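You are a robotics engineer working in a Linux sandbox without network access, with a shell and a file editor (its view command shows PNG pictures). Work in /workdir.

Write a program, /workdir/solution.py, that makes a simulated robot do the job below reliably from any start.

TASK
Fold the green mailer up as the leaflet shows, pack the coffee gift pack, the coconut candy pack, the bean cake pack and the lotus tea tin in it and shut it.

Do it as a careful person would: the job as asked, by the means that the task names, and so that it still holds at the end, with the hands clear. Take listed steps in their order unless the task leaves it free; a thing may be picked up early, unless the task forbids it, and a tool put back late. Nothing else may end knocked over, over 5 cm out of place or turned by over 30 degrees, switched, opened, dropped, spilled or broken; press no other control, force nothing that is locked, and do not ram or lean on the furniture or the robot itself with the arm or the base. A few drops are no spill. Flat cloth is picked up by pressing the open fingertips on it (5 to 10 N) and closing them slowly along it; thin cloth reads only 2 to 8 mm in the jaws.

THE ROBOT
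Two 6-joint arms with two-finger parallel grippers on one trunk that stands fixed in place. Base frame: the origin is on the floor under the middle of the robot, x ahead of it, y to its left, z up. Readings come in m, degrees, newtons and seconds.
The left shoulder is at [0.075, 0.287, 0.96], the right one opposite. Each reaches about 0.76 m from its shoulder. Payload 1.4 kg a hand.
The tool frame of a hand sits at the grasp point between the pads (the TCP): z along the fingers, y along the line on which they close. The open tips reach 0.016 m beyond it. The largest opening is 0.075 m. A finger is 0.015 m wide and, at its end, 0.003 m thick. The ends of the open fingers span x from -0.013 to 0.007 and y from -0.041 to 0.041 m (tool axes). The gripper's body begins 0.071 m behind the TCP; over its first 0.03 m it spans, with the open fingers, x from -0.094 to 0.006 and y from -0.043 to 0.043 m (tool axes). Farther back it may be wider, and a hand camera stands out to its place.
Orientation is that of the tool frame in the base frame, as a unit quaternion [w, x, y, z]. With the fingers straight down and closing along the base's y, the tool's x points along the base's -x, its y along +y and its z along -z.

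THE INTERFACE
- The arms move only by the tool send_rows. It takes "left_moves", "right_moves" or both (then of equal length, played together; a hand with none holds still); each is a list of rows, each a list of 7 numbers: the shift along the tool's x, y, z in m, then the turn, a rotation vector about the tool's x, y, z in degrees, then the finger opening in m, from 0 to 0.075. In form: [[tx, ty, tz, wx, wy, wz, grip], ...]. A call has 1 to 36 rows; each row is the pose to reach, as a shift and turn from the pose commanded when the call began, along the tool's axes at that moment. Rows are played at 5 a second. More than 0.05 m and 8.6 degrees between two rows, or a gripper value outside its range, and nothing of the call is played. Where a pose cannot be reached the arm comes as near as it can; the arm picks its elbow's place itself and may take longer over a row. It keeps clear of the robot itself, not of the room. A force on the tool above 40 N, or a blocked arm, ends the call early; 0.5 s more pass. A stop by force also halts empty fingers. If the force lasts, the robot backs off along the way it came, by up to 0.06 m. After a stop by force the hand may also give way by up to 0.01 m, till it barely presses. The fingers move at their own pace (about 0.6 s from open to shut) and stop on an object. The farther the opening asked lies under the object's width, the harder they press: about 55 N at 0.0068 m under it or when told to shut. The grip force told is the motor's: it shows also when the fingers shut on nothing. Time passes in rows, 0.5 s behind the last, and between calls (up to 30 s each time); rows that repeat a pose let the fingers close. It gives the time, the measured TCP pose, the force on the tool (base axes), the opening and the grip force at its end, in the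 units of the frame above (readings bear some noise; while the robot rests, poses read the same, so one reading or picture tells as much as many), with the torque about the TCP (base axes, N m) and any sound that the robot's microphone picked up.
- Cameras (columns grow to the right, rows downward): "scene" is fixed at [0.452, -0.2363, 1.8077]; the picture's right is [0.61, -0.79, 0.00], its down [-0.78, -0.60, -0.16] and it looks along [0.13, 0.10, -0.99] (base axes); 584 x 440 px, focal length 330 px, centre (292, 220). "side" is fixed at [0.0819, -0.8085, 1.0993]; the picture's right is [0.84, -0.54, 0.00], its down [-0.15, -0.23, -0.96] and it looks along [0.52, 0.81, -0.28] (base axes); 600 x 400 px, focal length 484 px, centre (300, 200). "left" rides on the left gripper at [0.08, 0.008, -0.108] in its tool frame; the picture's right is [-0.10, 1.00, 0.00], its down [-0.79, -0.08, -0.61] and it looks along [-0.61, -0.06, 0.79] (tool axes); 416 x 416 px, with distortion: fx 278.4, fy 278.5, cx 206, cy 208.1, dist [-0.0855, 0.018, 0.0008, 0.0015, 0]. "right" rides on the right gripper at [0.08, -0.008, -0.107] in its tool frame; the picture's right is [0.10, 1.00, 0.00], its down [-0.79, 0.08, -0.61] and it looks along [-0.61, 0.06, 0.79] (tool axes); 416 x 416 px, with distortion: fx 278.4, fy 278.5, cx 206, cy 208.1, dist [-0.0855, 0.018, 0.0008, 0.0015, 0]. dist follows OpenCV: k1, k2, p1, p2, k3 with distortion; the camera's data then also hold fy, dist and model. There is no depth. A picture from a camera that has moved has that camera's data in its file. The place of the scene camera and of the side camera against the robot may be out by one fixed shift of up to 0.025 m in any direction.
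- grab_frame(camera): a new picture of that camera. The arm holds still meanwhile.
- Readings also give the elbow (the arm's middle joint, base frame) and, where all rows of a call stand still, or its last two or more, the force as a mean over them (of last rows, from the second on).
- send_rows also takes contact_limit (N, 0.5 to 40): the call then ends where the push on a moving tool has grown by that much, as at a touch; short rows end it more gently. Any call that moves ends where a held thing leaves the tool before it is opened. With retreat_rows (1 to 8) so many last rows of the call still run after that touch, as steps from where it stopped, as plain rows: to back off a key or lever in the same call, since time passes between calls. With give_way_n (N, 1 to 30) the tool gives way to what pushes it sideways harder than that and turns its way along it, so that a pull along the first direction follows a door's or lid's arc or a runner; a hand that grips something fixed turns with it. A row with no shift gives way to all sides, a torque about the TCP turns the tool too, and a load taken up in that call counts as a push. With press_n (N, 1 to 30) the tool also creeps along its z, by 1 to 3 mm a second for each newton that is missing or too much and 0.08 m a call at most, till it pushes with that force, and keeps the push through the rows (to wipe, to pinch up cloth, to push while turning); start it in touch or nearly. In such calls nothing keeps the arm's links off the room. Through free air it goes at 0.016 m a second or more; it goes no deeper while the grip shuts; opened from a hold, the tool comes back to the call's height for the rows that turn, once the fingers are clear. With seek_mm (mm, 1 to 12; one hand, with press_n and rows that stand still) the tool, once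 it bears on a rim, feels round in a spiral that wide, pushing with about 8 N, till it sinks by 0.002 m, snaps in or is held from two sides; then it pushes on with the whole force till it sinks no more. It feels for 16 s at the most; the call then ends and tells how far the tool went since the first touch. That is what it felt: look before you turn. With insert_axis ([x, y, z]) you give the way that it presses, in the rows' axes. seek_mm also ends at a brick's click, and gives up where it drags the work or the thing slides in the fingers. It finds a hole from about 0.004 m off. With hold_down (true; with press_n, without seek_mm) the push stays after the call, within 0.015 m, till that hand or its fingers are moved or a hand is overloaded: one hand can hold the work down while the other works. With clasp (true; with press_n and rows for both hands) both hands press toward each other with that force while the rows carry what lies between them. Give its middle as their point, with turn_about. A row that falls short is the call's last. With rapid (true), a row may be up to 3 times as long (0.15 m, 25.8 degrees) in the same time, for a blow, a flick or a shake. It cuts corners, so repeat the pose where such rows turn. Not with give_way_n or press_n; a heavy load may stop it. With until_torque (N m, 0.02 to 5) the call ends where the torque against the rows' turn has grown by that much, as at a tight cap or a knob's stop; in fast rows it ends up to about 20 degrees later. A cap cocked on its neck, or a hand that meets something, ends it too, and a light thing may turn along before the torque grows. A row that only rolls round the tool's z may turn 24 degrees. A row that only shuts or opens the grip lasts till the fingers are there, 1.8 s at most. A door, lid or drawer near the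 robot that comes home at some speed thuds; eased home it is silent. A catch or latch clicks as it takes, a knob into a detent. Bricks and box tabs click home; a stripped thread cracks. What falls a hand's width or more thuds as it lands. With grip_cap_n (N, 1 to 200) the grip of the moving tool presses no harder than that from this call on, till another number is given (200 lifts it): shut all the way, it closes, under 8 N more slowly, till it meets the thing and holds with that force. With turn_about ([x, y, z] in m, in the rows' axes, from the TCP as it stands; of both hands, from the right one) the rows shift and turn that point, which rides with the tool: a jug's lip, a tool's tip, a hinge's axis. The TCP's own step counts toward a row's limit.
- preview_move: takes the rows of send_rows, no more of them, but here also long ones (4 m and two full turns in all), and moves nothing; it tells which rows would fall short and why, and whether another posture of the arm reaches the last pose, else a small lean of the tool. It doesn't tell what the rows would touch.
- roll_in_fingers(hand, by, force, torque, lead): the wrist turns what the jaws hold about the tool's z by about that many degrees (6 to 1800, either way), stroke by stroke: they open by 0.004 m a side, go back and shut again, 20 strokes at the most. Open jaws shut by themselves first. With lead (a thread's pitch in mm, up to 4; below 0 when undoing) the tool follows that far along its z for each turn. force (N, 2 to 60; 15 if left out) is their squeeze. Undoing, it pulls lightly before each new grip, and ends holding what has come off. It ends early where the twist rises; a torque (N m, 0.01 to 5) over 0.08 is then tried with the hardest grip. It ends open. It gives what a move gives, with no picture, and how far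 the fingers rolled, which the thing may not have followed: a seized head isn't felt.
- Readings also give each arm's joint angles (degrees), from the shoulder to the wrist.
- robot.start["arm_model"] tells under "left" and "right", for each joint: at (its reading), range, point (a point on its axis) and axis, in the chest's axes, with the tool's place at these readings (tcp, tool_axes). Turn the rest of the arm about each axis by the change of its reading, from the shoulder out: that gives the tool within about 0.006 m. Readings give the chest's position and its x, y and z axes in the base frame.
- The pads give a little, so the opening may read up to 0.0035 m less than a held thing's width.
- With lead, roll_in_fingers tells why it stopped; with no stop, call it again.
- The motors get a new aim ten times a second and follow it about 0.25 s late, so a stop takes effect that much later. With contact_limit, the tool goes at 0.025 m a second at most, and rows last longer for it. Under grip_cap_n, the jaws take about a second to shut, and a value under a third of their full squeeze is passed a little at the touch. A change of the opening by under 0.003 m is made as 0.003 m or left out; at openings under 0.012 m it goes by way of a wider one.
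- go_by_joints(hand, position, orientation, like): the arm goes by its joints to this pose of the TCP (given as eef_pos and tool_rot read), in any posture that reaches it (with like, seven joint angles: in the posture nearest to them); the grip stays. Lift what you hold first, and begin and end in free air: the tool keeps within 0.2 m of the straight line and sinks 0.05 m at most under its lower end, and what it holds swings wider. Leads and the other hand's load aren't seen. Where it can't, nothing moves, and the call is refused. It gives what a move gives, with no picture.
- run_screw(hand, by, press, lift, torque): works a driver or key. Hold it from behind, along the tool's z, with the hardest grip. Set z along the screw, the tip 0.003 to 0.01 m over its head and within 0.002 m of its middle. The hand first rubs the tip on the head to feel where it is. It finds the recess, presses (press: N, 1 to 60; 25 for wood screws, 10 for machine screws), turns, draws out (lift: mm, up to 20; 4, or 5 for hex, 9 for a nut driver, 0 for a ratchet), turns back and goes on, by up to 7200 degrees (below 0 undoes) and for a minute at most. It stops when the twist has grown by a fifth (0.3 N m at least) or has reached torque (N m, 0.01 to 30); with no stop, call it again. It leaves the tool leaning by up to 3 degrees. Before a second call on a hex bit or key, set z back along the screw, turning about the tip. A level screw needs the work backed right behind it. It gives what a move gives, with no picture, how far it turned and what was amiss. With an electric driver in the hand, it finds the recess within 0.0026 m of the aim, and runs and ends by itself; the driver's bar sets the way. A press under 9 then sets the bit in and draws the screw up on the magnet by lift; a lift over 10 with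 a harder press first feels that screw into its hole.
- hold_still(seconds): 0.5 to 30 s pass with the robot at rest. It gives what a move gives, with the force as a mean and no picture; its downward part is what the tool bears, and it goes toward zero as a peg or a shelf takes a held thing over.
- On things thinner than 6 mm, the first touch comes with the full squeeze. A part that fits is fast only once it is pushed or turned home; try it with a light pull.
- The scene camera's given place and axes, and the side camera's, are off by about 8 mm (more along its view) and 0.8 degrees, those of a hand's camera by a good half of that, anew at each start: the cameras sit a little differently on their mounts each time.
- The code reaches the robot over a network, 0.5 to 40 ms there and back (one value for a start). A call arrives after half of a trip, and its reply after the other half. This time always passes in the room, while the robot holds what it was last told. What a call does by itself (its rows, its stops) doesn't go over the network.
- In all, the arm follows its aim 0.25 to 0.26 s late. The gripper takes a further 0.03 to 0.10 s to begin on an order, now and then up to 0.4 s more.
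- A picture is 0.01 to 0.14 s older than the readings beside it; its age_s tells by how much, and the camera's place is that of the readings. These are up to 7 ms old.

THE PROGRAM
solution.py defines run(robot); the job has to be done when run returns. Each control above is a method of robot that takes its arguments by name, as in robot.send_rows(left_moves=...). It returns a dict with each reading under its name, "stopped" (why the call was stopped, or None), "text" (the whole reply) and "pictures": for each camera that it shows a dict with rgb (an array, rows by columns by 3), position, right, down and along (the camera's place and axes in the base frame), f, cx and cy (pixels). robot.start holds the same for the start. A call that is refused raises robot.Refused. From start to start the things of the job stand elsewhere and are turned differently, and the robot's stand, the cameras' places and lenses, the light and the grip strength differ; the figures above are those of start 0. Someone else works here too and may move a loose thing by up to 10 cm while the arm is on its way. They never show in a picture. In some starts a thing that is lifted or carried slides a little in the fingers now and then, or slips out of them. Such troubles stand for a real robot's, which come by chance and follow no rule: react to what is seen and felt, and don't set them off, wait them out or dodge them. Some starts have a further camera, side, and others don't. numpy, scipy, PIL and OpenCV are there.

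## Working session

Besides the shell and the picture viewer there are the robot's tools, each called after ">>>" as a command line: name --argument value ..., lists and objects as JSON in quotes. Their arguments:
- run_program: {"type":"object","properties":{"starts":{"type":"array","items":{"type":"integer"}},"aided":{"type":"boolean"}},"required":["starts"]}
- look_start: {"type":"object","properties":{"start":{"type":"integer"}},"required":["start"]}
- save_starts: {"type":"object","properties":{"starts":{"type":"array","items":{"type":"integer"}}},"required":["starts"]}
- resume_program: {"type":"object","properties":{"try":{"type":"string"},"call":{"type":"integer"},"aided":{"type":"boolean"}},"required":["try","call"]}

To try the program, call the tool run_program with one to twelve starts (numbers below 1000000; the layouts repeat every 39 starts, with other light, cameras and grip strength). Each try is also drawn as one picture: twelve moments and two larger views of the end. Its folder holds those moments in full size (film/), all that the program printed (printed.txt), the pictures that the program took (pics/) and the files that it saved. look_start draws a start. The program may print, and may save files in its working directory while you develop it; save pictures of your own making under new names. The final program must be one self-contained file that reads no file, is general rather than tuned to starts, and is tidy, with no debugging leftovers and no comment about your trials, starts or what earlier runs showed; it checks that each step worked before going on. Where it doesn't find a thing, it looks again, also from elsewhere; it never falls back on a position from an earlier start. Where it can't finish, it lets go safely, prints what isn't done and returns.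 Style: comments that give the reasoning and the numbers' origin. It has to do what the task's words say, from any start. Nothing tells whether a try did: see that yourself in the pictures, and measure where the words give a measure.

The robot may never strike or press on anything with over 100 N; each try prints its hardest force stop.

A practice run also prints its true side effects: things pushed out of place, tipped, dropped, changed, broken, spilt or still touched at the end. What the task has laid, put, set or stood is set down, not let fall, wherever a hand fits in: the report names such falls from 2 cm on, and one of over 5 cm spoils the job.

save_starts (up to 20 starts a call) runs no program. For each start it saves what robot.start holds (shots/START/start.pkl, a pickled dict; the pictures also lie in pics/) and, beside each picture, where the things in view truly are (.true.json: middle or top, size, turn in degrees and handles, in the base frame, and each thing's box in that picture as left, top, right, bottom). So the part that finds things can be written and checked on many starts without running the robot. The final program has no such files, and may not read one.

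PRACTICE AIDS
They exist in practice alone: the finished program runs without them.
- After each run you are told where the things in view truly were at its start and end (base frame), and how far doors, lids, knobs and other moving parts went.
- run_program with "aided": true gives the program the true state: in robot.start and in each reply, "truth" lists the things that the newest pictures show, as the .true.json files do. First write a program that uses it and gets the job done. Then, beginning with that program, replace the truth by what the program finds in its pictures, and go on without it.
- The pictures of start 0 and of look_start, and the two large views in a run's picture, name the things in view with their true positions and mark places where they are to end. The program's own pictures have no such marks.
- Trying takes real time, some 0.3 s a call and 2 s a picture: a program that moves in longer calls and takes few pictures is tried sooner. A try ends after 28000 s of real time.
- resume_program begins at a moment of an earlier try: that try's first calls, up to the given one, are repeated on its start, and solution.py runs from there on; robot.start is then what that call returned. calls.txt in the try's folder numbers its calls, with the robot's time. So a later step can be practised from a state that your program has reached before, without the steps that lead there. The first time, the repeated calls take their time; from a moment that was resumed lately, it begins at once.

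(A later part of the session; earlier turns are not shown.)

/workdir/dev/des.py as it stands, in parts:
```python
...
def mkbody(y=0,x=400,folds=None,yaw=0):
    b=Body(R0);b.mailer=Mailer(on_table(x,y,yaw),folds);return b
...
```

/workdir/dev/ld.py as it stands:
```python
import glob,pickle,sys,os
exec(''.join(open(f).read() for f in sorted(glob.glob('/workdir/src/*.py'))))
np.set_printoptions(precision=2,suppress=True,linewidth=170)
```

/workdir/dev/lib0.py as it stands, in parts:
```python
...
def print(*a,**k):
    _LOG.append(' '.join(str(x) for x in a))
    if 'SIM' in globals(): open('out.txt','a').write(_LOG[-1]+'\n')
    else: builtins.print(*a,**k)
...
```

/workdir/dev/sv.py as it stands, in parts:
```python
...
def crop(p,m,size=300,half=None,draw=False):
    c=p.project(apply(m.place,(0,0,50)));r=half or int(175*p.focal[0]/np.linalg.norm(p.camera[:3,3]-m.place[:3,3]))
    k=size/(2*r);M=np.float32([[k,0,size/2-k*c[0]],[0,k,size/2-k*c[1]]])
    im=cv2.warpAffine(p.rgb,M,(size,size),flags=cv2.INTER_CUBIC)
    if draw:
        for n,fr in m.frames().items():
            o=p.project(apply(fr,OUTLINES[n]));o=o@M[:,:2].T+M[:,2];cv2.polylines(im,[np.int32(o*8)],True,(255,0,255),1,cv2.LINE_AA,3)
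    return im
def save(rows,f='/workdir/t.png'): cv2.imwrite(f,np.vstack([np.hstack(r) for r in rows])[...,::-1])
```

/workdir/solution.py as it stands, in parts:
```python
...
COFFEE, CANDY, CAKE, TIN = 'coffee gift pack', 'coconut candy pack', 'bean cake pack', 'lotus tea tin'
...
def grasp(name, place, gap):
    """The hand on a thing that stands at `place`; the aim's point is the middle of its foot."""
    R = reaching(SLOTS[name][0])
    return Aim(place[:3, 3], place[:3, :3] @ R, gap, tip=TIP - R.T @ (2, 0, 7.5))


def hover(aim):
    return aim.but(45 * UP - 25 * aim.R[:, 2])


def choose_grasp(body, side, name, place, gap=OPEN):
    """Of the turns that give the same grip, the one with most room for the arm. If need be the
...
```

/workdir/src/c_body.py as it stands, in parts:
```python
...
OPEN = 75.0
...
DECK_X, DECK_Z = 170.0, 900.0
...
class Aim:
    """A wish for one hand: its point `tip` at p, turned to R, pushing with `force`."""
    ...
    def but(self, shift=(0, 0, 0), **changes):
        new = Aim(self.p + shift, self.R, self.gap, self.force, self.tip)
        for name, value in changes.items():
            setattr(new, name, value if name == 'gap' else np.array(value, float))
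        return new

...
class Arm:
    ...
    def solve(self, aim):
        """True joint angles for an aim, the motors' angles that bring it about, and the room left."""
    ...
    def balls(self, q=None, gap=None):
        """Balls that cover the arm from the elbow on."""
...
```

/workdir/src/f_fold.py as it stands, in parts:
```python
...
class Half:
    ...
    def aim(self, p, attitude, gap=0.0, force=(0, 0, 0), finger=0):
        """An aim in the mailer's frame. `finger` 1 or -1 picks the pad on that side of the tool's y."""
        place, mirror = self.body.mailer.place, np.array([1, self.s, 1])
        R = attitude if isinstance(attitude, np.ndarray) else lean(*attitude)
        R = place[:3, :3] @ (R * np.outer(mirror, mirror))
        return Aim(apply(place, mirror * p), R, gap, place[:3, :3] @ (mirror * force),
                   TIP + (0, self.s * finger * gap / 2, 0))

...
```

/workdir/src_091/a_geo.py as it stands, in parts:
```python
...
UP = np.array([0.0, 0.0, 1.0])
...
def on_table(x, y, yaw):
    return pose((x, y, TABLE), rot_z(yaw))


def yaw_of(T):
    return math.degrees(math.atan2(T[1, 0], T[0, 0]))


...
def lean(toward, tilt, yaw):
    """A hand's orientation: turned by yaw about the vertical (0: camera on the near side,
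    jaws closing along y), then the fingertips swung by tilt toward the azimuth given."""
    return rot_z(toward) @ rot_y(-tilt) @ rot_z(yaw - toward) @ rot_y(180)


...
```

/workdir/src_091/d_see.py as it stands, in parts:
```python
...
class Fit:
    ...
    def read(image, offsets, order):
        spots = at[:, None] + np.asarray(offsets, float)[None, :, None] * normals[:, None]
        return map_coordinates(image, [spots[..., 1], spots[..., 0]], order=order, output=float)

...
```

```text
truly, at the start (base frame, m): green mailer middle [0.291, -0.066, 0.721], turned -74.0 degrees; coffee gift pack middle [0.288, 0.28, 0.731], turned -55.0 degrees; green mailer inside top [0.295, -0.065, 0.723], turned -74.0 degrees; coconut candy pack middle [0.27, -0.349, 0.729], turned -111.0 degrees; bean cake pack middle [0.405, 0.275, 0.729], turned -104.0 degrees; lotus tea tin middle [0.407, -0.334, 0.73], turned 9.0 degrees; green mailer right wall top middle [0.335, -0.225, 0.721], turned to 0.0 degrees (shut 90.0, open 0.0); green mailer right inner wall middle [0.344, -0.256, 0.721], turned to 0.0 degrees (shut 90.0, open 0.0); green mailer right outer wall middle [0.327, -0.194, 0.721], turned to -0.0 degrees (shut 90.0, open 0.0); green mailer left outer wall middle [0.256, 0.061, 0.721], turned to -0.0 degrees (shut 90.0, open 0.0); green mailer right front ear middle [0.243, -0.209, 0.721], turned to -0.0 degrees (shut 90.0, open 0.0); green mailer left wall top middle [0.247, 0.093, 0.721], turned to 0.0 degrees (shut 90.0, open 0.0); green mailer left inner wall middle [0.238, 0.123, 0.721], turned to 0.0 degrees (shut 90.0, open 0.0); green mailer left back ear middle [0.339, 0.077, 0.721], turned to 0.0 degrees (shut 90.0, open 0.0); green mailer right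 back ear middle [0.406, -0.164, 0.721], turned to 0.0 degrees (shut 90.0, open 0.0); green mailer left front ear middle [0.177, 0.032, 0.721], turned to -0.0 degrees (shut 90.0, open 0.0)
truly, at the end (base frame, m): green mailer middle [0.397, -0.001, 0.721], turned -92.0 degrees; coffee gift pack middle [0.404, 0.061, 0.734], turned -2.0 degrees; green mailer inside top [0.401, -0.001, 0.723], turned -92.0 degrees; coconut candy pack middle [0.402, -0.067, 0.732], turned -176.0 degrees; bean cake pack middle [0.378, -0.002, 0.732], turned -92.0 degrees; lotus tea tin middle [0.423, -0.007, 0.733], turned 8.0 degrees; green mailer right wall top middle [0.393, -0.101, 0.78], turned to 87.5 degrees (shut 90.0, open 0.0); green mailer left wall top middle [0.4, 0.099, 0.78], turned to 81.5 degrees (shut 90.0, open 0.0); green mailer right front ear middle [0.361, -0.1, 0.75], turned to 89.5 degrees (shut 90.0, open 0.0); green mailer left front ear middle [0.368, 0.1, 0.75], turned to 89.5 degrees (shut 90.0, open 0.0); green mailer right lid wing middle [0.393, -0.093, 0.756], turned to 88.9 degrees (shut 90.0, open 0.0); green mailer right outer wall middle [0.393, -0.104, 0.751], turned to 89.5 degrees (shut 90.0, open 0.0); green mailer left lid wing middle [0.4, 0.092, 0.756], turned to 89.0 degrees (shut 90.0, open 0.0); green mailer right inner wall middle [0.393, -0.097, 0.751], turned to 91.8 degrees (shut 90.0, open 0.0); green mailer left outer wall middle [0.4, 0.103, 0.751], turned to 89.6 degrees (shut 90.0, open 0.0); green mailer left inner wall middle [0.4, 0.096, 0.752], turned to 97.7 degrees (shut 90.0, open 0.0)
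truly, parts that move: green mailer right wall top turns from 90 (shut) to 0 (open) degrees: 0 at the start, 0 to 97.9 on the way, 87.5 at the end; green mailer right inner wall turns from 90 (shut) to 0 (open) degrees: 0 at the start, 0 to 114.8 on the way, 91.8 at the end; green mailer right outer wall turns from 90 (shut) to 0 (open) degrees: -0 at the start, -0 to 90.4 on the way, 89.5 at the end; green mailer left outer wall turns from 90 (shut) to 0 (open) degrees: -0 at the start, -0 to 90.6 on the way, 89.6 at the end; green mailer right front ear turns from 90 (shut) to 0 (open) degrees: -0 at the start, -28 to 168.5 on the way, 89.5 at the end; green mailer left wall top turns from 90 (shut) to 0 (open) degrees: 0 at the start, 0 to 98.5 on the way, 81.5 at the end; green mailer left inner wall turns from 90 (shut) to 0 (open) degrees: 0 at the start, 0 to 112.4 on the way, 97.7 at the end; green mailer left back ear turns from 90 (shut) to 0 (open) degrees: 0 at the start, -20.3 to 167.3 on the way, 89.5 at the end

start 32: the program ran to its end; ended at 848 s after 514 calls; force stops 0; side effects: none; picture: runs/092_start32/film.png
truly, at the start (base frame, m): green mailer middle [0.443, 0.019, 0.721], turned -66.0 degrees; coffee gift pack middle [0.41, 0.333, 0.731], turned -94.0 degrees; green mailer inside top [0.446, 0.021, 0.723], turned -66.0 degrees; coconut candy pack middle [0.454, -0.328, 0.729], turned -75.0 degrees; bean cake pack middle [0.57, 0.311, 0.729], turned -66.0 degrees; lotus tea tin middle [0.546, -0.31, 0.73], turned 4.0 degrees; green mailer left wall top middle [0.376, 0.17, 0.721], turned to 0.0 degrees (shut 90.0, open 0.0); green mailer left outer wall middle [0.389, 0.14, 0.721], turned to -0.0 degrees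 (shut 90.0, open 0.0); green mailer left inner wall middle [0.364, 0.199, 0.721], turned to 0.0 degrees (shut 90.0, open 0.0); green mailer left front ear middle [0.315, 0.099, 0.721], turned to -0.0 degrees (shut 90.0, open 0.0); green mailer left back ear middle [0.469, 0.167, 0.721], turned to 0.0 degrees (shut 90.0, open 0.0); green mailer front wall middle [0.365, -0.015, 0.721], turned to 0.0 degrees (shut 90.0, open 0.0); green mailer back wall middle [0.521, 0.053, 0.721], turned to -0.0 degrees (shut 90.0, open 0.0); green mailer left lid wing middle [0.553, 0.191, 0.721], turned to 0.0 degrees (shut 90.0, open 0.0); green mailer right front ear middle [0.416, -0.129, 0.721], turned to -0.0 degrees (shut 90.0, open 0.0); green mailer lid middle [0.598, 0.087, 0.721], turned to -0.0 degrees (shut 90.0, open 0.0)
truly, at the end (base frame, m): green mailer middle [0.364, 0.003, 0.721], turned -92.0 degrees; coffee gift pack middle [0.372, 0.061, 0.734], turned 174.0 degrees; green mailer inside top [0.368, 0.003, 0.723], turned -92.0 degrees; coconut candy pack middle [0.37, -0.059, 0.732], turned 3.0 degrees; bean cake pack middle [0.346, 0.001, 0.732], turned -89.0 degrees; lotus tea tin middle [0.393, 0.001, 0.733], turned 3.0 degrees; green mailer right wall top middle [0.36, -0.097, 0.78], turned to 80.9 degrees (shut 90.0, open 0.0); green mailer left wall top middle [0.367, 0.103, 0.78], turned to 80.9 degrees (shut 90.0, open 0.0); green mailer left front ear middle [0.335, 0.104, 0.75], turned to 89.5 degrees (shut 90.0, open 0.0); green mailer right front ear middle [0.328, -0.096, 0.75], turned to 89.5 degrees (shut 90.0, open 0.0); green mailer right lid wing middle [0.361, -0.089, 0.756], turned to 90.6 degrees (shut 90.0, open 0.0); green mailer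 left lid wing middle [0.367, 0.095, 0.756], turned to 89.0 degrees (shut 90.0, open 0.0); green mailer right outer wall middle [0.36, -0.101, 0.751], turned to 89.6 degrees (shut 90.0, open 0.0); green mailer left outer wall middle [0.367, 0.106, 0.751], turned to 89.6 degrees (shut 90.0, open 0.0); green mailer right inner wall middle [0.36, -0.094, 0.752], turned to 98.3 degrees (shut 90.0, open 0.0); green mailer left inner wall middle [0.367, 0.099, 0.752], turned to 98.3 degrees (shut 90.0, open 0.0)
truly, parts that move: green mailer left wall top turns from 90 (shut) to 0 (open) degrees: 0 at the start, 0 to 98.2 on the way, 80.9 at the end; green mailer left outer wall turns from 90 (shut) to 0 (open) degrees: -0 at the start, -0 to 90.6 on the way, 89.6 at the end; green mailer left inner wall turns from 90 (shut) to 0 (open) degrees: 0 at the start, 0 to 111.5 on the way, 98.3 at the end; green mailer left front ear turns from 90 (shut) to 0 (open) degrees: -0 at the start, -11.1 to 168.3 on the way, 89.5 at the end; green mailer left back ear turns from 90 (shut) to 0 (open) degrees: 0 at the start, -18.2 to 163.1 on the way, 89.5 at the end; green mailer front wall turns from 90 (shut) to 0 (open) degrees: 0 at the start, 0 to 149.1 on the way, 89.1 at the end; green mailer back wall turns from 90 (shut) to 0 (open) degrees: -0 at the start, -0 to 144.5 on the way, 91.3 at the end; green mailer left lid wing turns from 90 (shut) to 0 (open) degrees: 0 at the start, -14.2 to 170.4 on the way, 89 at the end

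start 34: the program ran to its end; ended at 862 s after 512 calls; force stops 0; side effects: none; picture: runs/092_start34/film.png
truly, at the start (base frame, m): green mailer middle [0.356, 0.096, 0.721], turned -112.0 degrees; coffee gift pack middle [0.33, 0.369, 0.731], turned -81.0 degrees; green mailer inside top [0.36, 0.094, 0.723], turned -112.0 degrees; coconut candy pack middle [0.306, -0.323, 0.729], turned -132.0 degrees; bean cake pack middle [0.456, 0.366, 0.729], turned -100.0 degrees; lotus tea tin middle [0.446, -0.293, 0.73], turned -19.0 degrees; green mailer left outer wall middle [0.406, 0.219, 0.721], turned to -0.0 degrees (shut 90.0, open 0.0); green mailer right inner wall middle [0.283, -0.087, 0.721], turned to 0.0 degrees (shut 90.0, open 0.0); green mailer right wall top middle [0.295, -0.057, 0.721], turned to 0.0 degrees (shut 90.0, open 0.0); green mailer right outer wall middle [0.307, -0.027, 0.721], turned to -0.0 degrees (shut 90.0, open 0.0); green mailer left wall top middle [0.418, 0.249, 0.721], turned to 0.0 degrees (shut 90.0, open 0.0); green mailer left front ear middle [0.325, 0.243, 0.721], turned to -0.0 degrees (shut 90.0, open 0.0); green mailer right back ear middle [0.388, -0.052, 0.721], turned to 0.0 degrees (shut 90.0, open 0.0); green mailer left inner wall middle [0.43, 0.278, 0.721], turned to 0.0 degrees (shut 90.0, open 0.0); green mailer left back ear middle [0.481, 0.18, 0.721], turned to 0.0 degrees (shut 90.0, open 0.0); green mailer front wall middle [0.277, 0.127, 0.721], turned to 0.0 degrees (shut 90.0, open 0.0)
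truly, at the end (base frame, m): green mailer middle [0.383, -0.006, 0.721], turned -93.0 degrees; coffee gift pack middle [0.394, 0.051, 0.734], turned 171.0 degrees; green mailer inside top [0.387, -0.006, 0.723], turned -93.0 degrees; coconut candy pack middle [0.387, -0.073, 0.732], turned -177.0 degrees; bean cake pack middle [0.363, -0.007, 0.732], turned -93.0 degrees; lotus tea tin middle [0.407, -0.014, 0.733], turned -21.0 degrees; green mailer right wall top middle [0.378, -0.106, 0.78], turned to 81.1 degrees (shut 90.0, open 0.0); green mailer left wall top middle [0.388, 0.094, 0.78], turned to 80.8 degrees (shut 90.0, open 0.0); green mailer right front ear middle [0.346, -0.104, 0.75], turned to 89.5 degrees (shut 90.0, open 0.0); green mailer left front ear middle [0.356, 0.096, 0.75], turned to 89.5 degrees (shut 90.0, open 0.0); green mailer right lid wing middle [0.378, -0.098, 0.756], turned to 89.0 degrees (shut 90.0, open 0.0); green mailer right outer wall middle [0.378, -0.109, 0.751], turned to 89.6 degrees (shut 90.0, open 0.0); green mailer right inner wall middle [0.378, -0.102, 0.752], turned to 98.1 degrees (shut 90.0, open 0.0); green mailer left lid wing middle [0.388, 0.086, 0.756], turned to 90.7 degrees (shut 90.0, open 0.0); green mailer left outer wall middle [0.388, 0.098, 0.751], turned to 89.6 degrees (shut 90.0, open 0.0); green mailer left inner wall middle [0.388, 0.091, 0.752], turned to 98.4 degrees (shut 90.0, open 0.0)
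truly, parts that move: green mailer left outer wall turns from 90 (shut) to 0 (open) degrees: -0 at the start, -0 to 90.6 on the way, 89.6 at the end; green mailer right inner wall turns from 90 (shut) to 0 (open) degrees: 0 at the start, 0 to 114.6 on the way, 98.1 at the end; green mailer right wall top turns from 90 (shut) to 0 (open) degrees: 0 at the start, 0 to 98.2 on the way, 81.1 at the end; green mailer right outer wall turns from 90 (shut) to 0 (open) degrees: -0 at the start, -0 to 90.5 on the way, 89.6 at the end; green mailer left wall top turns from 90 (shut) to 0 (open) degrees: 0 at the start, 0 to 97.7 on the way, 80.8 at the end; green mailer left front ear turns from 90 (shut) to 0 (open) degrees: -0 at the start, -27.4 to 169 on the way, 89.5 at the end; green mailer right back ear turns from 90 (shut) to 0 (open) degrees: 0 at the start, -19.1 to 160.9 on the way, 89.5 at the end; green mailer left inner wall turns from 90 (shut) to 0 (open) degrees: 0 at the start, 0 to 108.9 on the way, 98.4 at the end

start 35: the program ran to its end; ended at 1284 s after 801 calls; force stops 0; side effects: none; picture: runs/092_start35/film.png
truly, at the start (base frame, m): green mailer middle [0.366, 0.021, 0.721], turned -103.0 degrees; coffee gift pack middle [0.331, 0.301, 0.731], turned -93.0 degrees; green mailer inside top [0.37, 0.02, 0.723], turned -103.0 degrees; coconut candy pack middle [0.343, -0.335, 0.729], turned -86.0 degrees; bean cake pack middle [0.447, 0.288, 0.729], turned -93.0 degrees; lotus tea tin middle [0.463, -0.368, 0.73], turned -4.0 degrees; green mailer left front ear middle [0.311, 0.161, 0.721], turned to -0.0 degrees (shut 90.0, open 0.0); green mailer left wall top middle [0.402, 0.181, 0.721], turned to 0.0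 degrees (shut 90.0, open 0.0); green mailer left outer wall middle [0.395, 0.15, 0.721], turned to -0.0 degrees (shut 90.0, open 0.0); green mailer left inner wall middle [0.409, 0.212, 0.721], turned to 0.0 degrees (shut 90.0, open 0.0); green mailer left back ear middle [0.475, 0.124, 0.721], turned to 0.0 degrees (shut 90.0, open 0.0); green mailer right wall top middle [0.33, -0.14, 0.721], turned to 0.0 degrees (shut 90.0, open 0.0); green mailer right outer wall middle [0.337, -0.109, 0.721], turned to -0.0 degrees (shut 90.0, open 0.0); green mailer right inner wall middle [0.323, -0.171, 0.721], turned to 0.0 degrees (shut 90.0, open 0.0); green mailer front wall middle [0.283, 0.039, 0.721], turned to 0.0 degrees (shut 90.0, open 0.0); green mailer right front ear middle [0.256, -0.083, 0.721], turned to -0.0 degrees (shut 90.0, open 0.0)
truly, at the end (base frame, m): green mailer middle [0.394, -0.025, 0.721], turned -89.0 degrees; coffee gift pack middle [0.4, 0.032, 0.734], turned 176.0 degrees; green mailer inside top [0.398, -0.025, 0.723], turned -89.0 degrees; coconut candy pack middle [0.402, -0.086, 0.732], turned 4.0 degrees; bean cake pack middle [0.374, -0.025, 0.732], turned -89.0 degrees; lotus tea tin middle [0.382, -0.173, 0.741], turned -107.0 degrees; green mailer tuck flap middle [0.456, -0.024, 0.915], turned to -1.0 degrees (shut 90.0, open 0.0); green mailer lid middle [0.453, -0.024, 0.834], turned to -0.9 degrees (shut 90.0, open 0.0); green mailer left lid wing middle [0.452, 0.09, 0.835], turned to -2.0 degrees (shut 90.0, open 0.0); green mailer left wall top middle [0.393, 0.076, 0.78], turned to 82.0 degrees (shut 90.0, open 0.0); green mailer left inner wall middle [0.393, 0.072, 0.752], turned to 97.2 degrees (shut 90.0, open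 0.0); green mailer left front ear middle [0.361, 0.075, 0.749], turned to 89.5 degrees (shut 90.0, open 0.0); green mailer front wall middle [0.337, -0.025, 0.75], turned to 89.3 degrees (shut 90.0, open 0.0); green mailer left outer wall middle [0.393, 0.079, 0.751], turned to 89.6 degrees (shut 90.0, open 0.0); green mailer left back ear middle [0.425, 0.076, 0.749], turned to 89.5 degrees (shut 90.0, open 0.0); green mailer right lid wing middle [0.452, -0.137, 0.835], turned to 6.3 degrees (shut 90.0, open 0.0)
truly, parts that move: green mailer left front ear turns from 90 (shut) to 0 (open) degrees: -0 at the start, -11.2 to 168.6 on the way, 89.5 at the end; green mailer left wall top turns from 90 (shut) to 0 (open) degrees: 0 at the start, 0 to 98.3 on the way, 82 at the end; green mailer left outer wall turns from 90 (shut) to 0 (open) degrees: -0 at the start, -0 to 90.5 on the way, 89.6 at the end; green mailer left inner wall turns from 90 (shut) to 0 (open) degrees: 0 at the start, 0 to 112.1 on the way, 97.2 at the end; green mailer left back ear turns from 90 (shut) to 0 (open) degrees: 0 at the start, -20.6 to 163.6 on the way, 89.5 at the end; green mailer right wall top turns from 90 (shut) to 0 (open) degrees: 0 at the start, 0 to 97 on the way, 81.7 at the end; green mailer right outer wall turns from 90 (shut) to 0 (open) degrees: -0 at the start, -0 to 90.6 on the way, 89.6 at the end; green mailer right inner wall turns from 90 (shut) to 0 (open) degrees: 0 at the start, 0 to 113.4 on the way, 97.5 at the end
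Setback: the coconut candy pack slipped out of the fingers.
Setback: the lotus tea tin slipped out of the fingers.
Setback: the jaws missed the lotus tea tin.
Setback: the jaws missed the lotus tea tin.
Setback: the jaws missed the lotus tea tin.
Setback: the jaws missed the lotus tea tin.
Setback: the jaws missed the lotus tea tin.
Setback: the jaws missed the lotus tea tin.
Setback: the jaws missed the lotus tea tin.
Setback: the jaws missed the lotus tea tin.
Setback: the jaws missed the lotus tea tin.
Setback: the jaws missed the lotus tea tin.
Setback: the jaws missed the lotus tea tin.
Setback: the jaws missed the lotus tea tin.
Setback: the jaws missed the lotus tea tin.
Setback: the jaws missed the lotus tea tin.
Setback: the jaws missed the lotus tea tin.

start 37: the program ran to its end; ended at 836 s after 499 calls; force stops 0; side effects: none; picture: runs/092_start37/film.png
truly, at the start (base frame, m): green mailer middle [0.353, -0.019, 0.721], turned -92.0 degrees; coffee gift pack middle [0.332, 0.286, 0.731], turned -69.0 degrees; green mailer inside top [0.357, -0.019, 0.723], turned -92.0 degrees; coconut candy pack middle [0.347, -0.377, 0.729], turned -59.0 degrees; bean cake pack middle [0.464, 0.262, 0.729], turned -72.0 degrees; lotus tea tin middle [0.426, -0.322, 0.73], turned 24.0 degrees; green mailer right inner wall middle [0.346, -0.216, 0.721], turned to 0.0 degrees (shut 90.0, open 0.0); green mailer right wall top middle [0.348, -0.184, 0.721], turned to 0.0 degrees (shut 90.0, open 0.0); green mailer right back ear middle [0.433, -0.147, 0.721], turned to 0.0 degrees (shut 90.0, open 0.0); green mailer right outer wall middle [0.349, -0.152, 0.721], turned to -0.0 degrees (shut 90.0, open 0.0); green mailer right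 lid wing middle [0.52, -0.138, 0.721], turned to 0.0 degrees (shut 90.0, open 0.0); green mailer left front ear middle [0.274, 0.109, 0.721], turned to -0.0 degrees (shut 90.0, open 0.0); green mailer right front ear middle [0.265, -0.141, 0.721], turned to -0.0 degrees (shut 90.0, open 0.0); green mailer front wall middle [0.268, -0.016, 0.721], turned to 0.0 degrees (shut 90.0, open 0.0); green mailer left outer wall middle [0.358, 0.113, 0.721], turned to -0.0 degrees (shut 90.0, open 0.0); green mailer left wall top middle [0.359, 0.146, 0.721], turned to 0.0 degrees (shut 90.0, open 0.0)
truly, at the end (base frame, m): green mailer middle [0.394, 0.004, 0.721], turned -90.0 degrees; coffee gift pack middle [0.402, 0.063, 0.734], turned -5.0 degrees; green mailer inside top [0.398, 0.004, 0.723], turned -90.0 degrees; coconut candy pack middle [0.405, -0.059, 0.732], turned 4.0 degrees; bean cake pack middle [0.377, 0.001, 0.732], turned -88.0 degrees; lotus tea tin middle [0.421, 0.001, 0.733], turned 23.0 degrees; green mailer right wall top middle [0.394, -0.096, 0.78], turned to 87.6 degrees (shut 90.0, open 0.0); green mailer left wall top middle [0.395, 0.104, 0.78], turned to 82.0 degrees (shut 90.0, open 0.0); green mailer right front ear middle [0.362, -0.096, 0.75], turned to 89.5 degrees (shut 90.0, open 0.0); green mailer left front ear middle [0.363, 0.104, 0.75], turned to 89.5 degrees (shut 90.0, open 0.0); green mailer right lid wing middle [0.394, -0.089, 0.756], turned to 89.1 degrees (shut 90.0, open 0.0); green mailer right outer wall middle [0.394, -0.1, 0.751], turned to 89.5 degrees (shut 90.0, open 0.0); green mailer right inner wall middle [0.394, -0.093, 0.751], turned to 91.7 degrees (shut 90.0, open 0.0); green mailer left lid wing middle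 [0.395, 0.096, 0.756], turned to 89.0 degrees (shut 90.0, open 0.0); green mailer left outer wall middle [0.395, 0.107, 0.751], turned to 89.6 degrees (shut 90.0, open 0.0); green mailer left inner wall middle [0.395, 0.1, 0.752], turned to 97.2 degrees (shut 90.0, open 0.0)
truly, parts that move: green mailer right inner wall turns from 90 (shut) to 0 (open) degrees: 0 at the start, 0 to 119.1 on the way, 91.7 at the end; green mailer right wall top turns from 90 (shut) to 0 (open) degrees: 0 at the start, 0 to 98.1 on the way, 87.6 at the end; green mailer right back ear turns from 90 (shut) to 0 (open) degrees: 0 at the start, -20.7 to 168 on the way, 89.5 at the end; green mailer right outer wall turns from 90 (shut) to 0 (open) degrees: -0 at the start, -0 to 90.5 on the way, 89.5 at the end; green mailer right lid wing turns from 90 (shut) to 0 (open) degrees: 0 at the start, -1.3 to 169.4 on the way, 89.1 at the end; green mailer left front ear turns from 90 (shut) to 0 (open) degrees: -0 at the start, -11.3 to 168.7 on the way, 89.5 at the end; green mailer right front ear turns from 90 (shut) to 0 (open) degrees: -0 at the start, -28.3 to 169 on the way, 89.5 at the end; green mailer front wall turns from 90 (shut) to 0 (open) degrees: 0 at the start, 0 to 149.7 on the way, 89.2 at the end

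start 38: the program ran to its end; ended at 856 s after 516 calls; force stops 0; side effects: none; picture: runs/092_start38/film.png
truly, at the start (base frame, m): green mailer middle [0.387, -0.064, 0.721], turned -68.0 degrees; coffee gift pack middle [0.258, 0.315, 0.731], turned -56.0 degrees; green mailer inside top [0.391, -0.063, 0.723], turned -68.0 degrees; coconut candy pack middle [0.266, -0.326, 0.729], turned -83.0 degrees; bean cake pack middle [0.393, 0.35, 0.729], turned -66.0 degrees; lotus tea tin middle [0.4, -0.3, 0.73], turned 0.0 degrees; green mailer right front ear middle [0.355, -0.212, 0.721], turned to -0.0 degrees (shut 90.0, open 0.0); green mailer left inner wall middle [0.315, 0.118, 0.721], turned to 0.0 degrees (shut 90.0, open 0.0); green mailer left wall top middle [0.326, 0.089, 0.721], turned to 0.0 degrees (shut 90.0, open 0.0); green mailer left back ear middle [0.419, 0.083, 0.721], turned to 0.0 degrees (shut 90.0, open 0.0); green mailer right outer wall middle [0.436, -0.188, 0.721], turned to -0.0 degrees (shut 90.0, open 0.0); green mailer front wall middle [0.308, -0.096, 0.721], turned to 0.0 degrees (shut 90.0, open 0.0); green mailer left outer wall middle [0.338, 0.059, 0.721], turned to -0.0 degrees (shut 90.0, open 0.0); green mailer right wall top middle [0.448, -0.218, 0.721], turned to 0.0 degrees (shut 90.0, open 0.0); green mailer right inner wall middle [0.46, -0.247, 0.721], turned to 0.0 degrees (shut 90.0, open 0.0); green mailer left lid wing middle [0.504, 0.104, 0.721], turned to 0.0 degrees (shut 90.0, open 0.0)
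truly, at the end (base frame, m): green mailer middle [0.391, -0.005, 0.721], turned -93.0 degrees; coffee gift pack middle [0.397, 0.057, 0.734], turned -2.0 degrees; green mailer inside top [0.395, -0.005, 0.723], turned -93.0 degrees; coconut candy pack middle [0.396, -0.068, 0.732], turned 2.0 degrees; bean cake pack middle [0.375, -0.005, 0.732], turned -91.0 degrees; lotus tea tin middle [0.418, -0.008, 0.733], turned 14.0 degrees; green mailer left wall top middle [0.397, 0.095, 0.78], turned to 83.0 degrees (shut 90.0, open 0.0); green mailer right wall top middle [0.386, -0.105, 0.78], turned to 85.6 degrees (shut 90.0, open 0.0); green mailer left front ear middle [0.365, 0.096, 0.75], turned to 89.5 degrees (shut 90.0, open 0.0); green mailer right front ear middle [0.354, -0.103, 0.75], turned to 89.5 degrees (shut 90.0, open 0.0); green mailer left lid wing middle [0.397, 0.087, 0.756], turned to 89.0 degrees (shut 90.0, open 0.0); green mailer right lid wing middle [0.387, -0.097, 0.756], turned to 89.0 degrees (shut 90.0, open 0.0); green mailer left outer wall middle [0.397, 0.098, 0.751], turned to 89.6 degrees (shut 90.0, open 0.0); green mailer left inner wall middle [0.396, 0.091, 0.752], turned to 96.3 degrees (shut 90.0, open 0.0); green mailer right outer wall middle [0.386, -0.109, 0.751], turned to 89.5 degrees (shut 90.0, open 0.0); green mailer right inner wall middle [0.386, -0.101, 0.752], turned to 93.7 degrees (shut 90.0, open 0.0)
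truly, parts that move: green mailer right front ear turns from 90 (shut) to 0 (open) degrees: -0 at the start, -27.8 to 169.4 on the way, 89.5 at the end; green mailer left inner wall turns from 90 (shut) to 0 (open) degrees: 0 at the start, 0 to 117.6 on the way, 96.3 at the end; green mailer left wall top turns from 90 (shut) to 0 (open) degrees: 0 at the start, 0 to 98.2 on the way, 83 at the end; green mailer left back ear turns from 90 (shut) to 0 (open) degrees: 0 at the start, -19.8 to 164.4 on the way, 89.5 at the end; green mailer right outer wall turns from 90 (shut) to 0 (open) degrees: -0 at the start, -0 to 90.6 on the way, 89.5 at the end; green mailer front wall turns from 90 (shut) to 0 (open) degrees: 0 at the start, 0 to 149.5 on the way, 89.1 at the end; green mailer left outer wall turns from 90 (shut) to 0 (open) degrees: -0 at the start, -0 to 90.4 on the way, 89.6 at the end; green mailer right wall top turns from 90 (shut) to 0 (open) degrees: 0 at the start, 0 to 97.9 on the way, 85.6 at the end
```

```bash
cd /workdir; cat dev/p.sh; dev/p.sh 092_start30 'found' 16 200; dev/p.sh 092_start35 'found lotus' 22 220; cat runs/092_start35/calls.txt | sed -n '1,3p'
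```

```text
#!/bin/bash
sed -E 's/ (rt|lt|ri|li|ro|lo|tf|lid|back|front|[lr][fb]e|[lr]w)=-?[0-9]+//g; s/\| est.*//; s/array//g; s/(\.[0-9])[0-9]{4,}/\1/g' /workdir/runs/$1/out.txt | sed -n "/${2:-found}/,\$p" | grep -vE "^observe|^inside fit|changed by as much" | cut -c1-${4:-150} | head -${3:-50}
found coffee gift pack [268. 342.] -84.0
seen coffee gift pack [216. 334.] -88 [-52.  -8.] -4
   !! 287 left hand out of reach, approa row 2 (row 2: the arm would meet the robot's body; short by 0.003 m and 0.0 degrees)
seen coffee gift pack [200. 332.] -90 [-16.  -2.] -2
   !! 291 left hand out of reach, approa row 9 (row 9: the arm would meet the robot's body; short by 0.016 m and 4.0 degrees)
seen coffee gift pack [198. 332.] -88 [-2.  0.] 2
   !! 295 left hand out of reach, approa row 3 (row 3: the arm would meet the robot's body; short by 0.012 m and 3.0 degrees)
   !! 296 left hand out of reach, approa row 1 (row 1: the arm would meet the robot's body; short by 0.019 m and 3.0 degrees)
   !! 297 left hand out of reach, approa row 1 (row 1: the arm would meet the robot's body; short by 0.015 m and 2.0 degrees)
298  491s grip 59.7 | | box(409 10 0 y-1 t0) 
SETBACK the jaws missed the coffee gift pack
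   !! 300 left hand out of reach, approa row 3 (row 3: the arm would meet the robot's body; short by 0.007 m and 0.0 degrees)
311  507s packed | l[-20  48 203] | box(409 10 0 y-1 t0) 
found coffee gift pack [198. 332.] -87.9
   !! 314 left hand out of reach, approa row 13 (row 13: the arm would meet the robot's body; short by 0.007 m and 2.0 degrees)
seen coffee gift pack [198. 332.] -90 [0. 0.] -2
found lotus tea tin [ 460. -378.] 0.0
seen lotus tea tin [ 464. -374.] 0 [4. 4.] 0
389  648s grip 40.7 | | coff(6 57 14 y-5 t0) coco(7 -62 12 y4 t0) bean(-20 -1 12 y-90 t0) box(394 -26 0 y1 t0) 
   !! 390 stopped stopped in row 17 (right hand): the held thing left the tool; the commanded pose is now the measured one
SETBACK the lotus tea tin slipped out of the fingers
  inside coffee gift pack 0.82 (([ 6.1, 58. ]), 174.0)
  inside coconut candy pack 0.63 (([  5.9, -64. ]), 12.0)
  inside bean cake pack 0.90 (([-22.,   4.]), -88.0)
  inside lotus tea tin 0.00 None
402  669s packed | l[-20  47 202] | coff(6 57 14 y-5 t0) coco(7 -62 12 y4 t0) bean(-20 -1 12 y-90 t0) box(394 -26 0 y1 t0) 
found lotus tea tin [ 412. -200.] 0.0
seen lotus tea tin [ 426. -196.] 0 [14.  4.] 0
415  693s grip 19.8 | r[  29 -159    0] | coff(6 57 14 y-5 t0) coco(7 -62 12 y4 t0) bean(-20 -1 12 y-90 t0) box(394 -26 0 y1 t0) 
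SETBACK the jaws missed the lotus tea tin
  inside coffee gift pack 0.85 (([ 6.1, 58. ]), 174.0)
  inside coconut candy pack 0.65 (([  5.9, -64. ]), 11.0)
  inside bean cake pack 0.90 (([-22.,   4.]), -88.0)
  inside lotus tea tin 0.00 None
427  709s packed | l[-23  46 204] | coff(6 57 14 y-5 t0) coco(7 -62 12 y4 t0) bean(-20 -1 12 y-90 t0) box(394 -26 0 y1 t0) 
found lotus tea tin [ 396. -204.] 0.0
seen lotus tea tin [ 434. -200.] 0 [38.  4.] 0
seen lotus tea tin [ 418. -190.] 0 [-16.  10.] 0
1 3.0 s send_rows
2 3.7 s go_by_joints
3 4.4 s go_by_joints
```

```bash
cd /workdir; ls runs/092_start35/pics | grep png | sed -n '62,80p' | tr '\n' ' '; echo; ls runs/092_start30/pics | grep png | sed -n '44,56p' | tr '\n' ' '; python3 - <<'E'
from PIL import Image
import glob
def near(r,cam,n): return sorted([f for f in glob.glob(f'runs/{r}/pics/*_{cam}.png') if int(f.split('/')[-1].split('_')[0])>=n],key=lambda f:int(f.split('/')[-1].split('_')[0]))
W=Image.new('RGB',(1250,860))
a=near('092_start35','scene',424)[0];b=near('092_start35','right',424)[:2];c=near('092_start30','scene',330)[0];d=near('092_start30','left',308)[0];print(a,b,c,d)
W.paste(Image.open(a).crop((200,150,400,350)).resize((416,416),Image.LANCZOS),(0,0))
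for i,f in enumerate(b): W.paste(Image.open(f),(416+416*i,0))
W.paste(Image.open(c),(0,420));W.paste(Image.open(d),(600,420))
W.save('t.png')
E
```

```text
175_scene.png 184_scene.png 189_scene.png 194_scene.png 207_scene.png 212_scene.png 217_scene.png 224_scene.png 226_left.png 228_right.png 229_scene.png 236_scene.png 238_scene.png 242_scene.png 243_scene.png 246_scene.png 250_scene.png 254_scene.png 257_scene.png 
133_scene.png 136_scene.png 137_scene.png 138_scene.png 142_scene.png 145_scene.png 146_scene.png 150_scene.png 152_scene.png 154_scene.png 156_scene.png 158_scene.png 160_scene.png runs/092_start35/pics/424_scene.png ['runs/092_start35/pics/430_right.png', 'runs/092_start35/pics/433_right.png'] runs/092_start30/pics/332_scene.png runs/092_start30/pics/311_left.png
```

View /workdir/t.png

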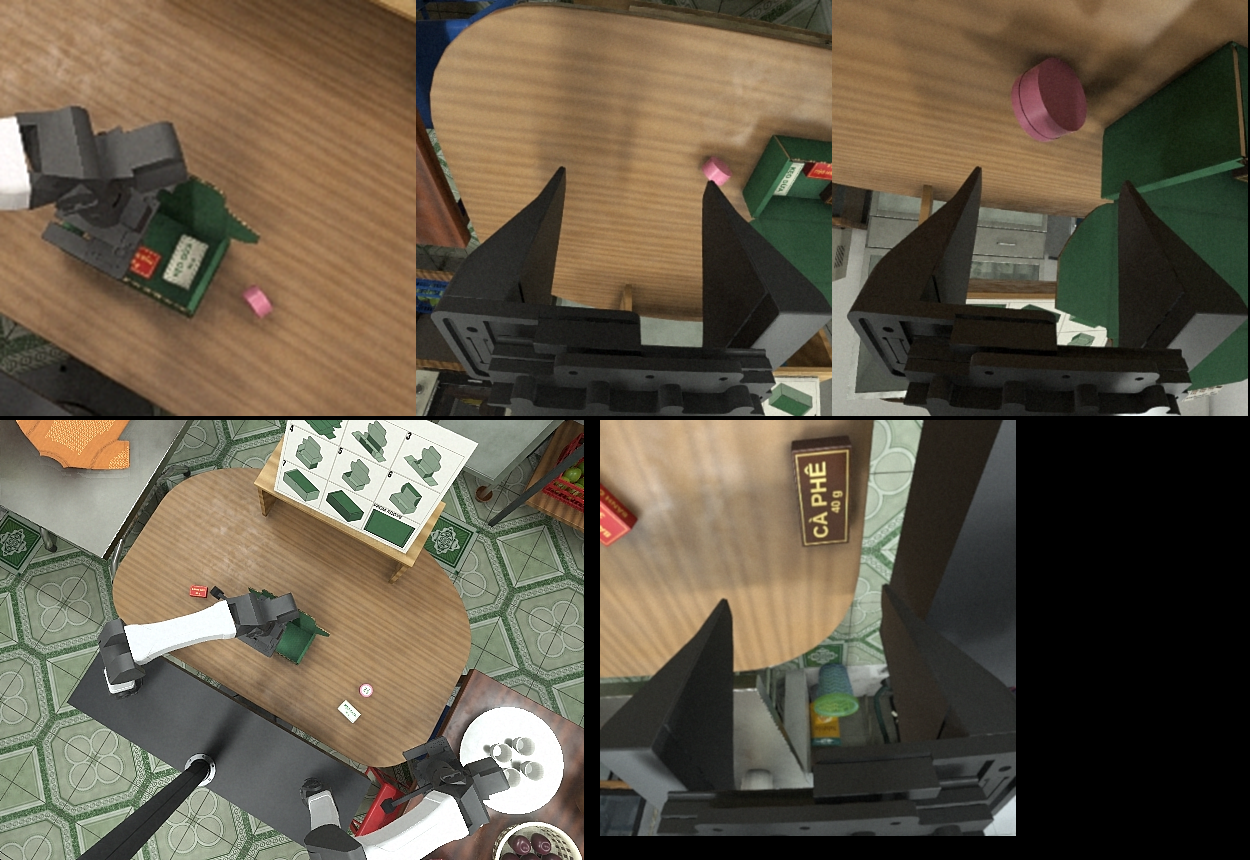

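```bash
cd /workdir; cat dev/xr.py; cat dev/drop.py; cat runs/09[012]_*/printed.txt | grep -h "^Setback" | sort | uniq -c | sort -rn | head -20; for r in runs/09[012]_*; do grep -hE "left the tool" $r/out.txt | grep -B0 -v "^$" | awk -v r=$r '$2>270{print r,$2,$7}'; done | tr '\n' ';' | sed 's/runs.//g'
```

```text
# staged run
RESUME=None;LAST=99;CAMS='scene'
#PATCH
def experiment(spy):
    b=begin(spy,RESUME and RESUME[0])
    first=RESUME[1] if RESUME else 1
    G.update({'cams':CAMS})
    if 'hook' in globals(): hook(b)
    for i,(name,step) in enumerate(STEPS.items(),1):
        if i<first or i>LAST: continue
        G['show goods']=i==4
        achieve(b,*step);G['show goods']=i>=4
        check('== '+name,'scene');log('   est',{k:round(v) for k,v in b.mailer.folds.items() if v and abs(v-90)>2.5 and k[-3:] not in ('top','ner')});checkpoint(str(i))
def hook(b):
    import builtins
    real = globals()['carry']; done = set()
    def carry2(body, side, name, aims, **how):
        if how.get('step') == 14 and len(aims) == 1 and name not in done:
            done.add(name)
            y = {COFFEE: 45, CANDY: -62, CAKE: 55, TIN: -5}[name]
            real(body, side, name, [in_box(body, name, SLOTS[name][0] - 12, y, 78)], **how)
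            body.move(rest=3, **{side: [body.arms[side].aim.but(gap=SLOTS[name][3] + 5)]})
            check('DROPPED')
            raise Failed('dropped')
        return real(body, side, name, aims, **how)
    globals()['carry'] = carry2
     19 Setback: the coconut candy pack is not to be seen.
     18 Setback: the bean cake pack is not to be seen.
     15 Setback: the jaws missed the lotus tea tin.
     15 Setback: the jaws missed the coffee gift pack.
      6 Setback: the coffee gift pack is not where it was seen.
      4 Setback: the right hand cannot reach where it is needed.
      3 Setback: the coconut candy pack slipped out of the fingers.
      2 Setback: the lotus tea tin slipped out of the fingers.
      2 Setback: the bean cake pack is not where it was seen.
      1 Setback: the lotus tea tin met something on its way.
      1 Setback: the jaws missed the coconut candy pack.
      1 Setback: the jaws missed the bean cake pack.
      1 Setback: the bean cake pack slipped out of the fingers.
090_start47 433 5;091_start22 344 5;091_start52 352 7;092_start24 337 11;092_start35 320 6;092_start35 390 17;092_start50 325 13;
```

```bash
cd /workdir; cat dev/build.py; grep -n "def begin" -A32 dev/*.py | cut -d- -f3- | cut -c1-220; grep -n "def checkpoint" -A10 dev/*.py | cut -c1-260; head -40 dev/des.py | cut -c1-200
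```

```text
import sys,glob
src=''.join(open(f).read() for f in sorted(glob.glob('/workdir/src/*.py')))
if len(sys.argv)>1:
    src=src.replace('\ndef run(robot):','\ndef run_final(robot):')
    src+=open('/workdir/dev/harness.py').read()+''.join(open(f'/workdir/dev/{a}.py').read() for a in sys.argv[1:])
compile(src,'solution.py','exec')
open('/workdir/solution.py','w').write(src)
dev/harness.py:81:def begin(spy, resume=None):
    b = G['b'] = Body(spy)
    if resume:
        load_state(b, pickle.load(open(resume, 'rb'))); return b
    key = '/workdir/dev/cal/%.4f_%.4f_%.4f.pkl' % (*spy.start['left_eef_pos'][:2], spy.start['pictures']['scene']['rgb'].mean())
    G['goods'] = [t for t in spy.truth if 'mailer' not in t['name']]
    if os.path.exists(key):
        load_state(b, pickle.load(open(key, 'rb')), True); park(b)
    else:
        B = true_place(spy); calibrate(b); G['gauge'] = pose((B - b.mailer.place)[:3, 3]); pickle.dump(dump_state(b), open(key, 'wb'))
        log('gauge', G['gauge'][:2, 3], '%.1f' % (yaw_of(B) - yaw_of(b.mailer.place)))
    return b
def true_folds(b, names=None):
    b.look('scene'); f = true_state(b.robot)[1]
    b.mailer.folds.update({k: v for k, v in f.items() if k in b.mailer.folds})
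def true_mid(spy):
    L=pickle.load(open('/workdir/dev/layouts.pkl','rb'));c=[t for t in spy.start['truth'] if t['name']=='green mailer'][0]['centre']
    l=min(L.values(),key=lambda l:np.hypot(l['green mailer'][0]-c[0]*1e3,l['green mailer'][1]-c[1]*1e3))
    return (l['coffee gift pack'][1]-40+l['coconut candy pack'][1]+33)/2
def keep(b, pictures):
    box, f = true_state(b.robot); G.setdefault('folds', {}).update(G.get('seen', {}))
    pickle.dump(dict(pics=[dict(rgb=p.rgb, f=p.focal[0], fy=p.focal[1], cx=p.centre[0], cy=p.centre[1], dist=p.dist, camera=p.camera, slack=p.slack) for p in pictures], casts=b.casts,
        place=b.mailer.place, folds=dict(b.mailer.folds), true=inverse(G['gauge']) @ b.robot.place, true_folds={k: v for k, (n, v) in b.robot.folds.items() if n > b.robot.n - 8}), open('survey_%03d.pkl' % b.robot.n, 'wb'
dev/harness.py:79:def checkpoint(name):
dev/harness.py-80-    b = G['b']; pickle.dump(dump_state(b), open(f'state_{name}.pkl', 'wb')); log('checkpoint', name, 'call', b.robot.n)
dev/harness.py-81-def begin(spy, resume=None):
dev/harness.py-82-    b = G['b'] = Body(spy)
dev/harness.py-83-    if resume:
dev/harness.py-84-        load_state(b, pickle.load(open(resume, 'rb'))); return b
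dev/harness.py-85-    key = '/workdir/dev/cal/%.4f_%.4f_%.4f.pkl' % (*spy.start['left_eef_pos'][:2], spy.start['pictures']['scene']['rgb'].mean())
dev/harness.py-86-    G['goods'] = [t for t in spy.truth if 'mailer' not in t['name']]
dev/harness.py-87-    if os.path.exists(key):
dev/harness.py-88-        load_state(b, pickle.load(open(key, 'rb')), True); park(b)
dev/harness.py-89-    else:
exec(open('/workdir/dev/ld.py').read())
import itertools
np.set_printoptions(precision=0,suppress=True,linewidth=170)
ST=pickle.load(open('/workdir/shots/6/start.pkl','rb'))
class R0: start=ST
def mkbody(y=0,x=400,folds=None,yaw=0):
    b=Body(R0);b.mailer=Mailer(on_table(x,y,yaw),folds);return b
def _finger():
    P=[]
    Z=[16,8,-12,-52,-57];X0=[-6,-13,-32,-75,-75];YI=[0,0,1,3.5,3.5];YO=[2.5,3.5,6,24,24]
    for z in np.arange(16,-57.1,-3):
        f=lambda v:np.interp(-z,-np.array(Z),v)
        for x in np.linspace(f(X0),6.5,2+int((6-f(X0))/6)):
            P+=[(x,f(YI),z),(x,f(YO),z)]
    return np.array(P)
FING=_finger()
BODY=np.array([(x,y,z) for x in np.linspace(-94,6,11) for y in np.linspace(-43,43,9) for z in(-57,-72,-87,-101) if x in(-94,6) or abs(y)==43 or z in(-57,-101)])
def cloud(b,side,aim):
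    """points (n,4) with radius, and the distance of each from the fingertip"""
    arm=b.arms[side];q,_,room=arm.solve(aim);T=aim.tool();f=FING+(0,aim.gap/2,0)
    L=np.vstack([f,f*(1,-1,1),BODY]);B=arm.balls(q,aim.gap)
    return np.vstack([np.c_[apply(T,L),np.zeros(len(L))],B[22:]]),np.r_[np.linalg.norm(L-aim.tip,axis=1),np.full(len(B)-22,150)],room,B
def polyd(P,poly):
    a=np.array(poly,float);e=np.roll(a,-1,0)-a;r=P[:,None]-a
    t=np.clip((r*e).sum(-1)/(e*e).sum(-1),0,1);d=np.linalg.norm(r-t[...,None]*e,axis=-1).min(1)
    c=e[:,0]*r[...,1]-e[:,1]*r[...,0];return np.where((c>=0).all(1)|(c<=0).all(1),0,d)
def gaps(b,side,aim,folds=None,touch=(),near=22):
    """clearances by name; panels in touch (and the table) ignore the finger's last bit"""
    P,far,room,B=cloud(b,side,aim);m=Mailer(b.mailer.place,{**b.mailer.folds,**(folds or {})});out={'room':room}
    for n,F in m.frames().items():
        k=far>(near if any(t in n for t in touch) else -1)
        L=apply(inverse(F),P[k,:3]);d=np.hypot(polyd(L[:,:2],PANELS[n][3]),L[:,2]-1.3)-1.3-P[k,3];out[n]=d.min()
    k=far>near;out['table']=(P[k,2]-P[k,3]).min()-TABLE
    out['deck']=(np.hypot(np.maximum(P[:,0]-DECK_X,0),np.maximum(P[:,2]-DECK_Z,0))-P[:,3]).min()
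    return out,B
def worst(g,n=4): return ' '.join('%s %.0f'%(k.replace('left ','L').replace('right ','R').replace(' ',''),v) for k,v in sorted(g.items(),key=lambda kv:kv[1])[:n])
def draw(items,name='v/m.png',sc=1.3):
    """items: list of (body, folds, {side:aim}); three views each"""
    rows=[]
    for b,folds,aims in items:
```

```bash
cd /workdir; cat > dev/t1.py <<'E'
exec(open('/workdir/dev/des.py').read())
BOX=eval(open('/workdir/dev/BOX').read())
def deck(b,side,aim):
    B=b.arms[side].balls(b.arms[side].solve(aim)[0],aim.gap)
    return (np.hypot(np.maximum(B[:,0]-DECK_X,0),np.maximum(B[:,2]-DECK_Z,0))-B[:,3]).min()
b=mkbody(0,400,BOX)
for name,x,y,yaw in [(COFFEE,258,315,-56),(COFFEE,260,202,-83),(CANDY,270,-349,-111),(CANDY,266,-326,-83),(CANDY,274,-424,-76),(COFFEE,209,332,-89),(COFFEE,230,332,-89),(COFFEE,245,332,-89),(COFFEE,260,300,-30),(COFFEE,300,300,0),(COFFEE,330,300,0),(TIN,300,-300,0),(TIN,240,-300,0),(CAKE,300,300,-90),(CAKE,350,300,-90),(COFFEE,670,300,-90),(CAKE,670,400,-90),(CAKE,670,200,0),(CANDY,300,-570,-90),(CANDY,520,-560,-60)]:
    side='left' if y>0 else 'right';g=choose_grasp(b,side,name,on_table(x,y,yaw));a=grasp(name,g,OPEN)
    print(name[:4],x,y,yaw,'->%.0f'%yaw_of(g),'deck %.0f %.0f'%(deck(b,side,a),deck(b,side,hover(a))),'room %.0f %.0f'%(b.arms[side].solve(a)[2],b.arms[side].solve(hover(a))[2]))
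for y in (120,200,330,450):
  for x in (165,200):
    o=[]
    for tilt in (15,30,45):
      for yaw in (0,90,-90):
        a=Aim((x,y,729),lean(180,tilt,yaw),0);w=[a,a.but(45*UP),a.but((280-x,0,0))]
        o.append('%d/%d:%.0f,%.0f'%(tilt,yaw,min(b.arms['left'].solve(k)[2] for k in w),min(deck(b,'left',k) for k in w)))
    print(x,y,*o)
E
python3 dev/t1.py; grep -h "out of reach" runs/09[012]_*/out.txt | grep -v approa | cut -c1-150 | head -5; grep -c "out of reach" runs/09[012]_*/out.txt | grep -v ":0"
```

```text
coff 258 315 -56 ->-66 deck 8 3 room 18 24
coff 260 202 -83 ->-83 deck 24 22 room 17 22
coco 270 -349 -111 ->69 deck 27 22 room 17 13
coco 266 -326 -83 ->-83 deck 30 28 room 23 20
coco 274 -424 -76 ->-76 deck 35 32 room 18 21
coff 209 332 -89 ->91 deck -16 -16 room 13 8
coff 230 332 -89 ->91 deck -4 -3 room 15 10
coff 245 332 -89 ->81 deck 8 6 room 17 22
coff 260 300 -30 ->-30 deck -20 -20 room 3 8
coff 300 300 0 ->0 deck -20 -20 room 7 10
coff 330 300 0 ->0 deck -7 -20 room 14 16
lotu 300 -300 0 ->-60 deck 32 23 room 22 26
lotu 240 -300 0 ->-75 deck -2 -6 room 8 2
bean 300 300 -90 ->0 deck -20 -20 room 17 21
bean 350 300 -90 ->0 deck 26 16 room 29 31
coff 670 300 -90 ->-70 deck 150 160 room -39 -43
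bean 670 400 -90 ->0 deck 148 160 room -20 -18
bean 670 200 0 ->-90 deck 151 162 room -70 -76
coco 300 -570 -90 ->-90 deck 66 67 room 44 45
coco 520 -560 -60 ->-60 deck 194 216 room 64 68
165 120 15/0:41,-20 15/90:-14,-27 15/-90:42,-27 30/0:28,-20 30/90:-3,-7 30/-90:29,-7 45/0:8,-6 45/90:5,-6 45/-90:9,-6
200 120 15/0:46,-20 15/90:-8,7 15/-90:47,7 30/0:28,3 30/90:1,26 30/-90:29,26 45/0:8,28 45/90:8,27 45/-90:9,27
165 200 15/0:30,-20 15/90:8,-27 15/-90:28,-27 30/0:31,-20 30/90:14,-7 30/-90:33,-7 45/0:13,-6 45/90:17,-6 45/-90:14,-6
200 200 15/0:38,-20 15/90:11,7 15/-90:34,7 30/0:31,3 30/90:16,26 30/-90:33,26 45/0:13,28 45/90:17,27 45/-90:14,27
165 330 15/0:25,-20 15/90:18,-27 15/-90:15,-27 30/0:32,-20 30/90:32,-7 30/-90:29,-7 45/0:14,-6 45/90:16,-6 45/-90:17,-6
200 330 15/0:34,-20 15/90:26,7 15/-90:23,7 30/0:32,3 30/90:35,26 30/-90:30,26 45/0:14,28 45/90:16,27 45/-90:17,27
165 450 15/0:36,-20 15/90:36,-27 15/-90:-6,-27 30/0:29,-20 30/90:31,-7 30/-90:3,-7 45/0:10,-6 45/90:11,-6 45/-90:10,-6
200 450 15/0:44,-20 15/90:42,7 15/-90:-1,7 30/0:29,3 30/90:31,26 30/-90:6,26 45/0:10,28 45/90:11,27 45/-90:13,27
   !! 380 right hand out of reach, appro row 24 (row 24: the arm would meet the other arm; short by 0.013 m and 3.0 degrees)
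runs/090_start51/out.txt:1
runs/092_start30/out.txt:70
```

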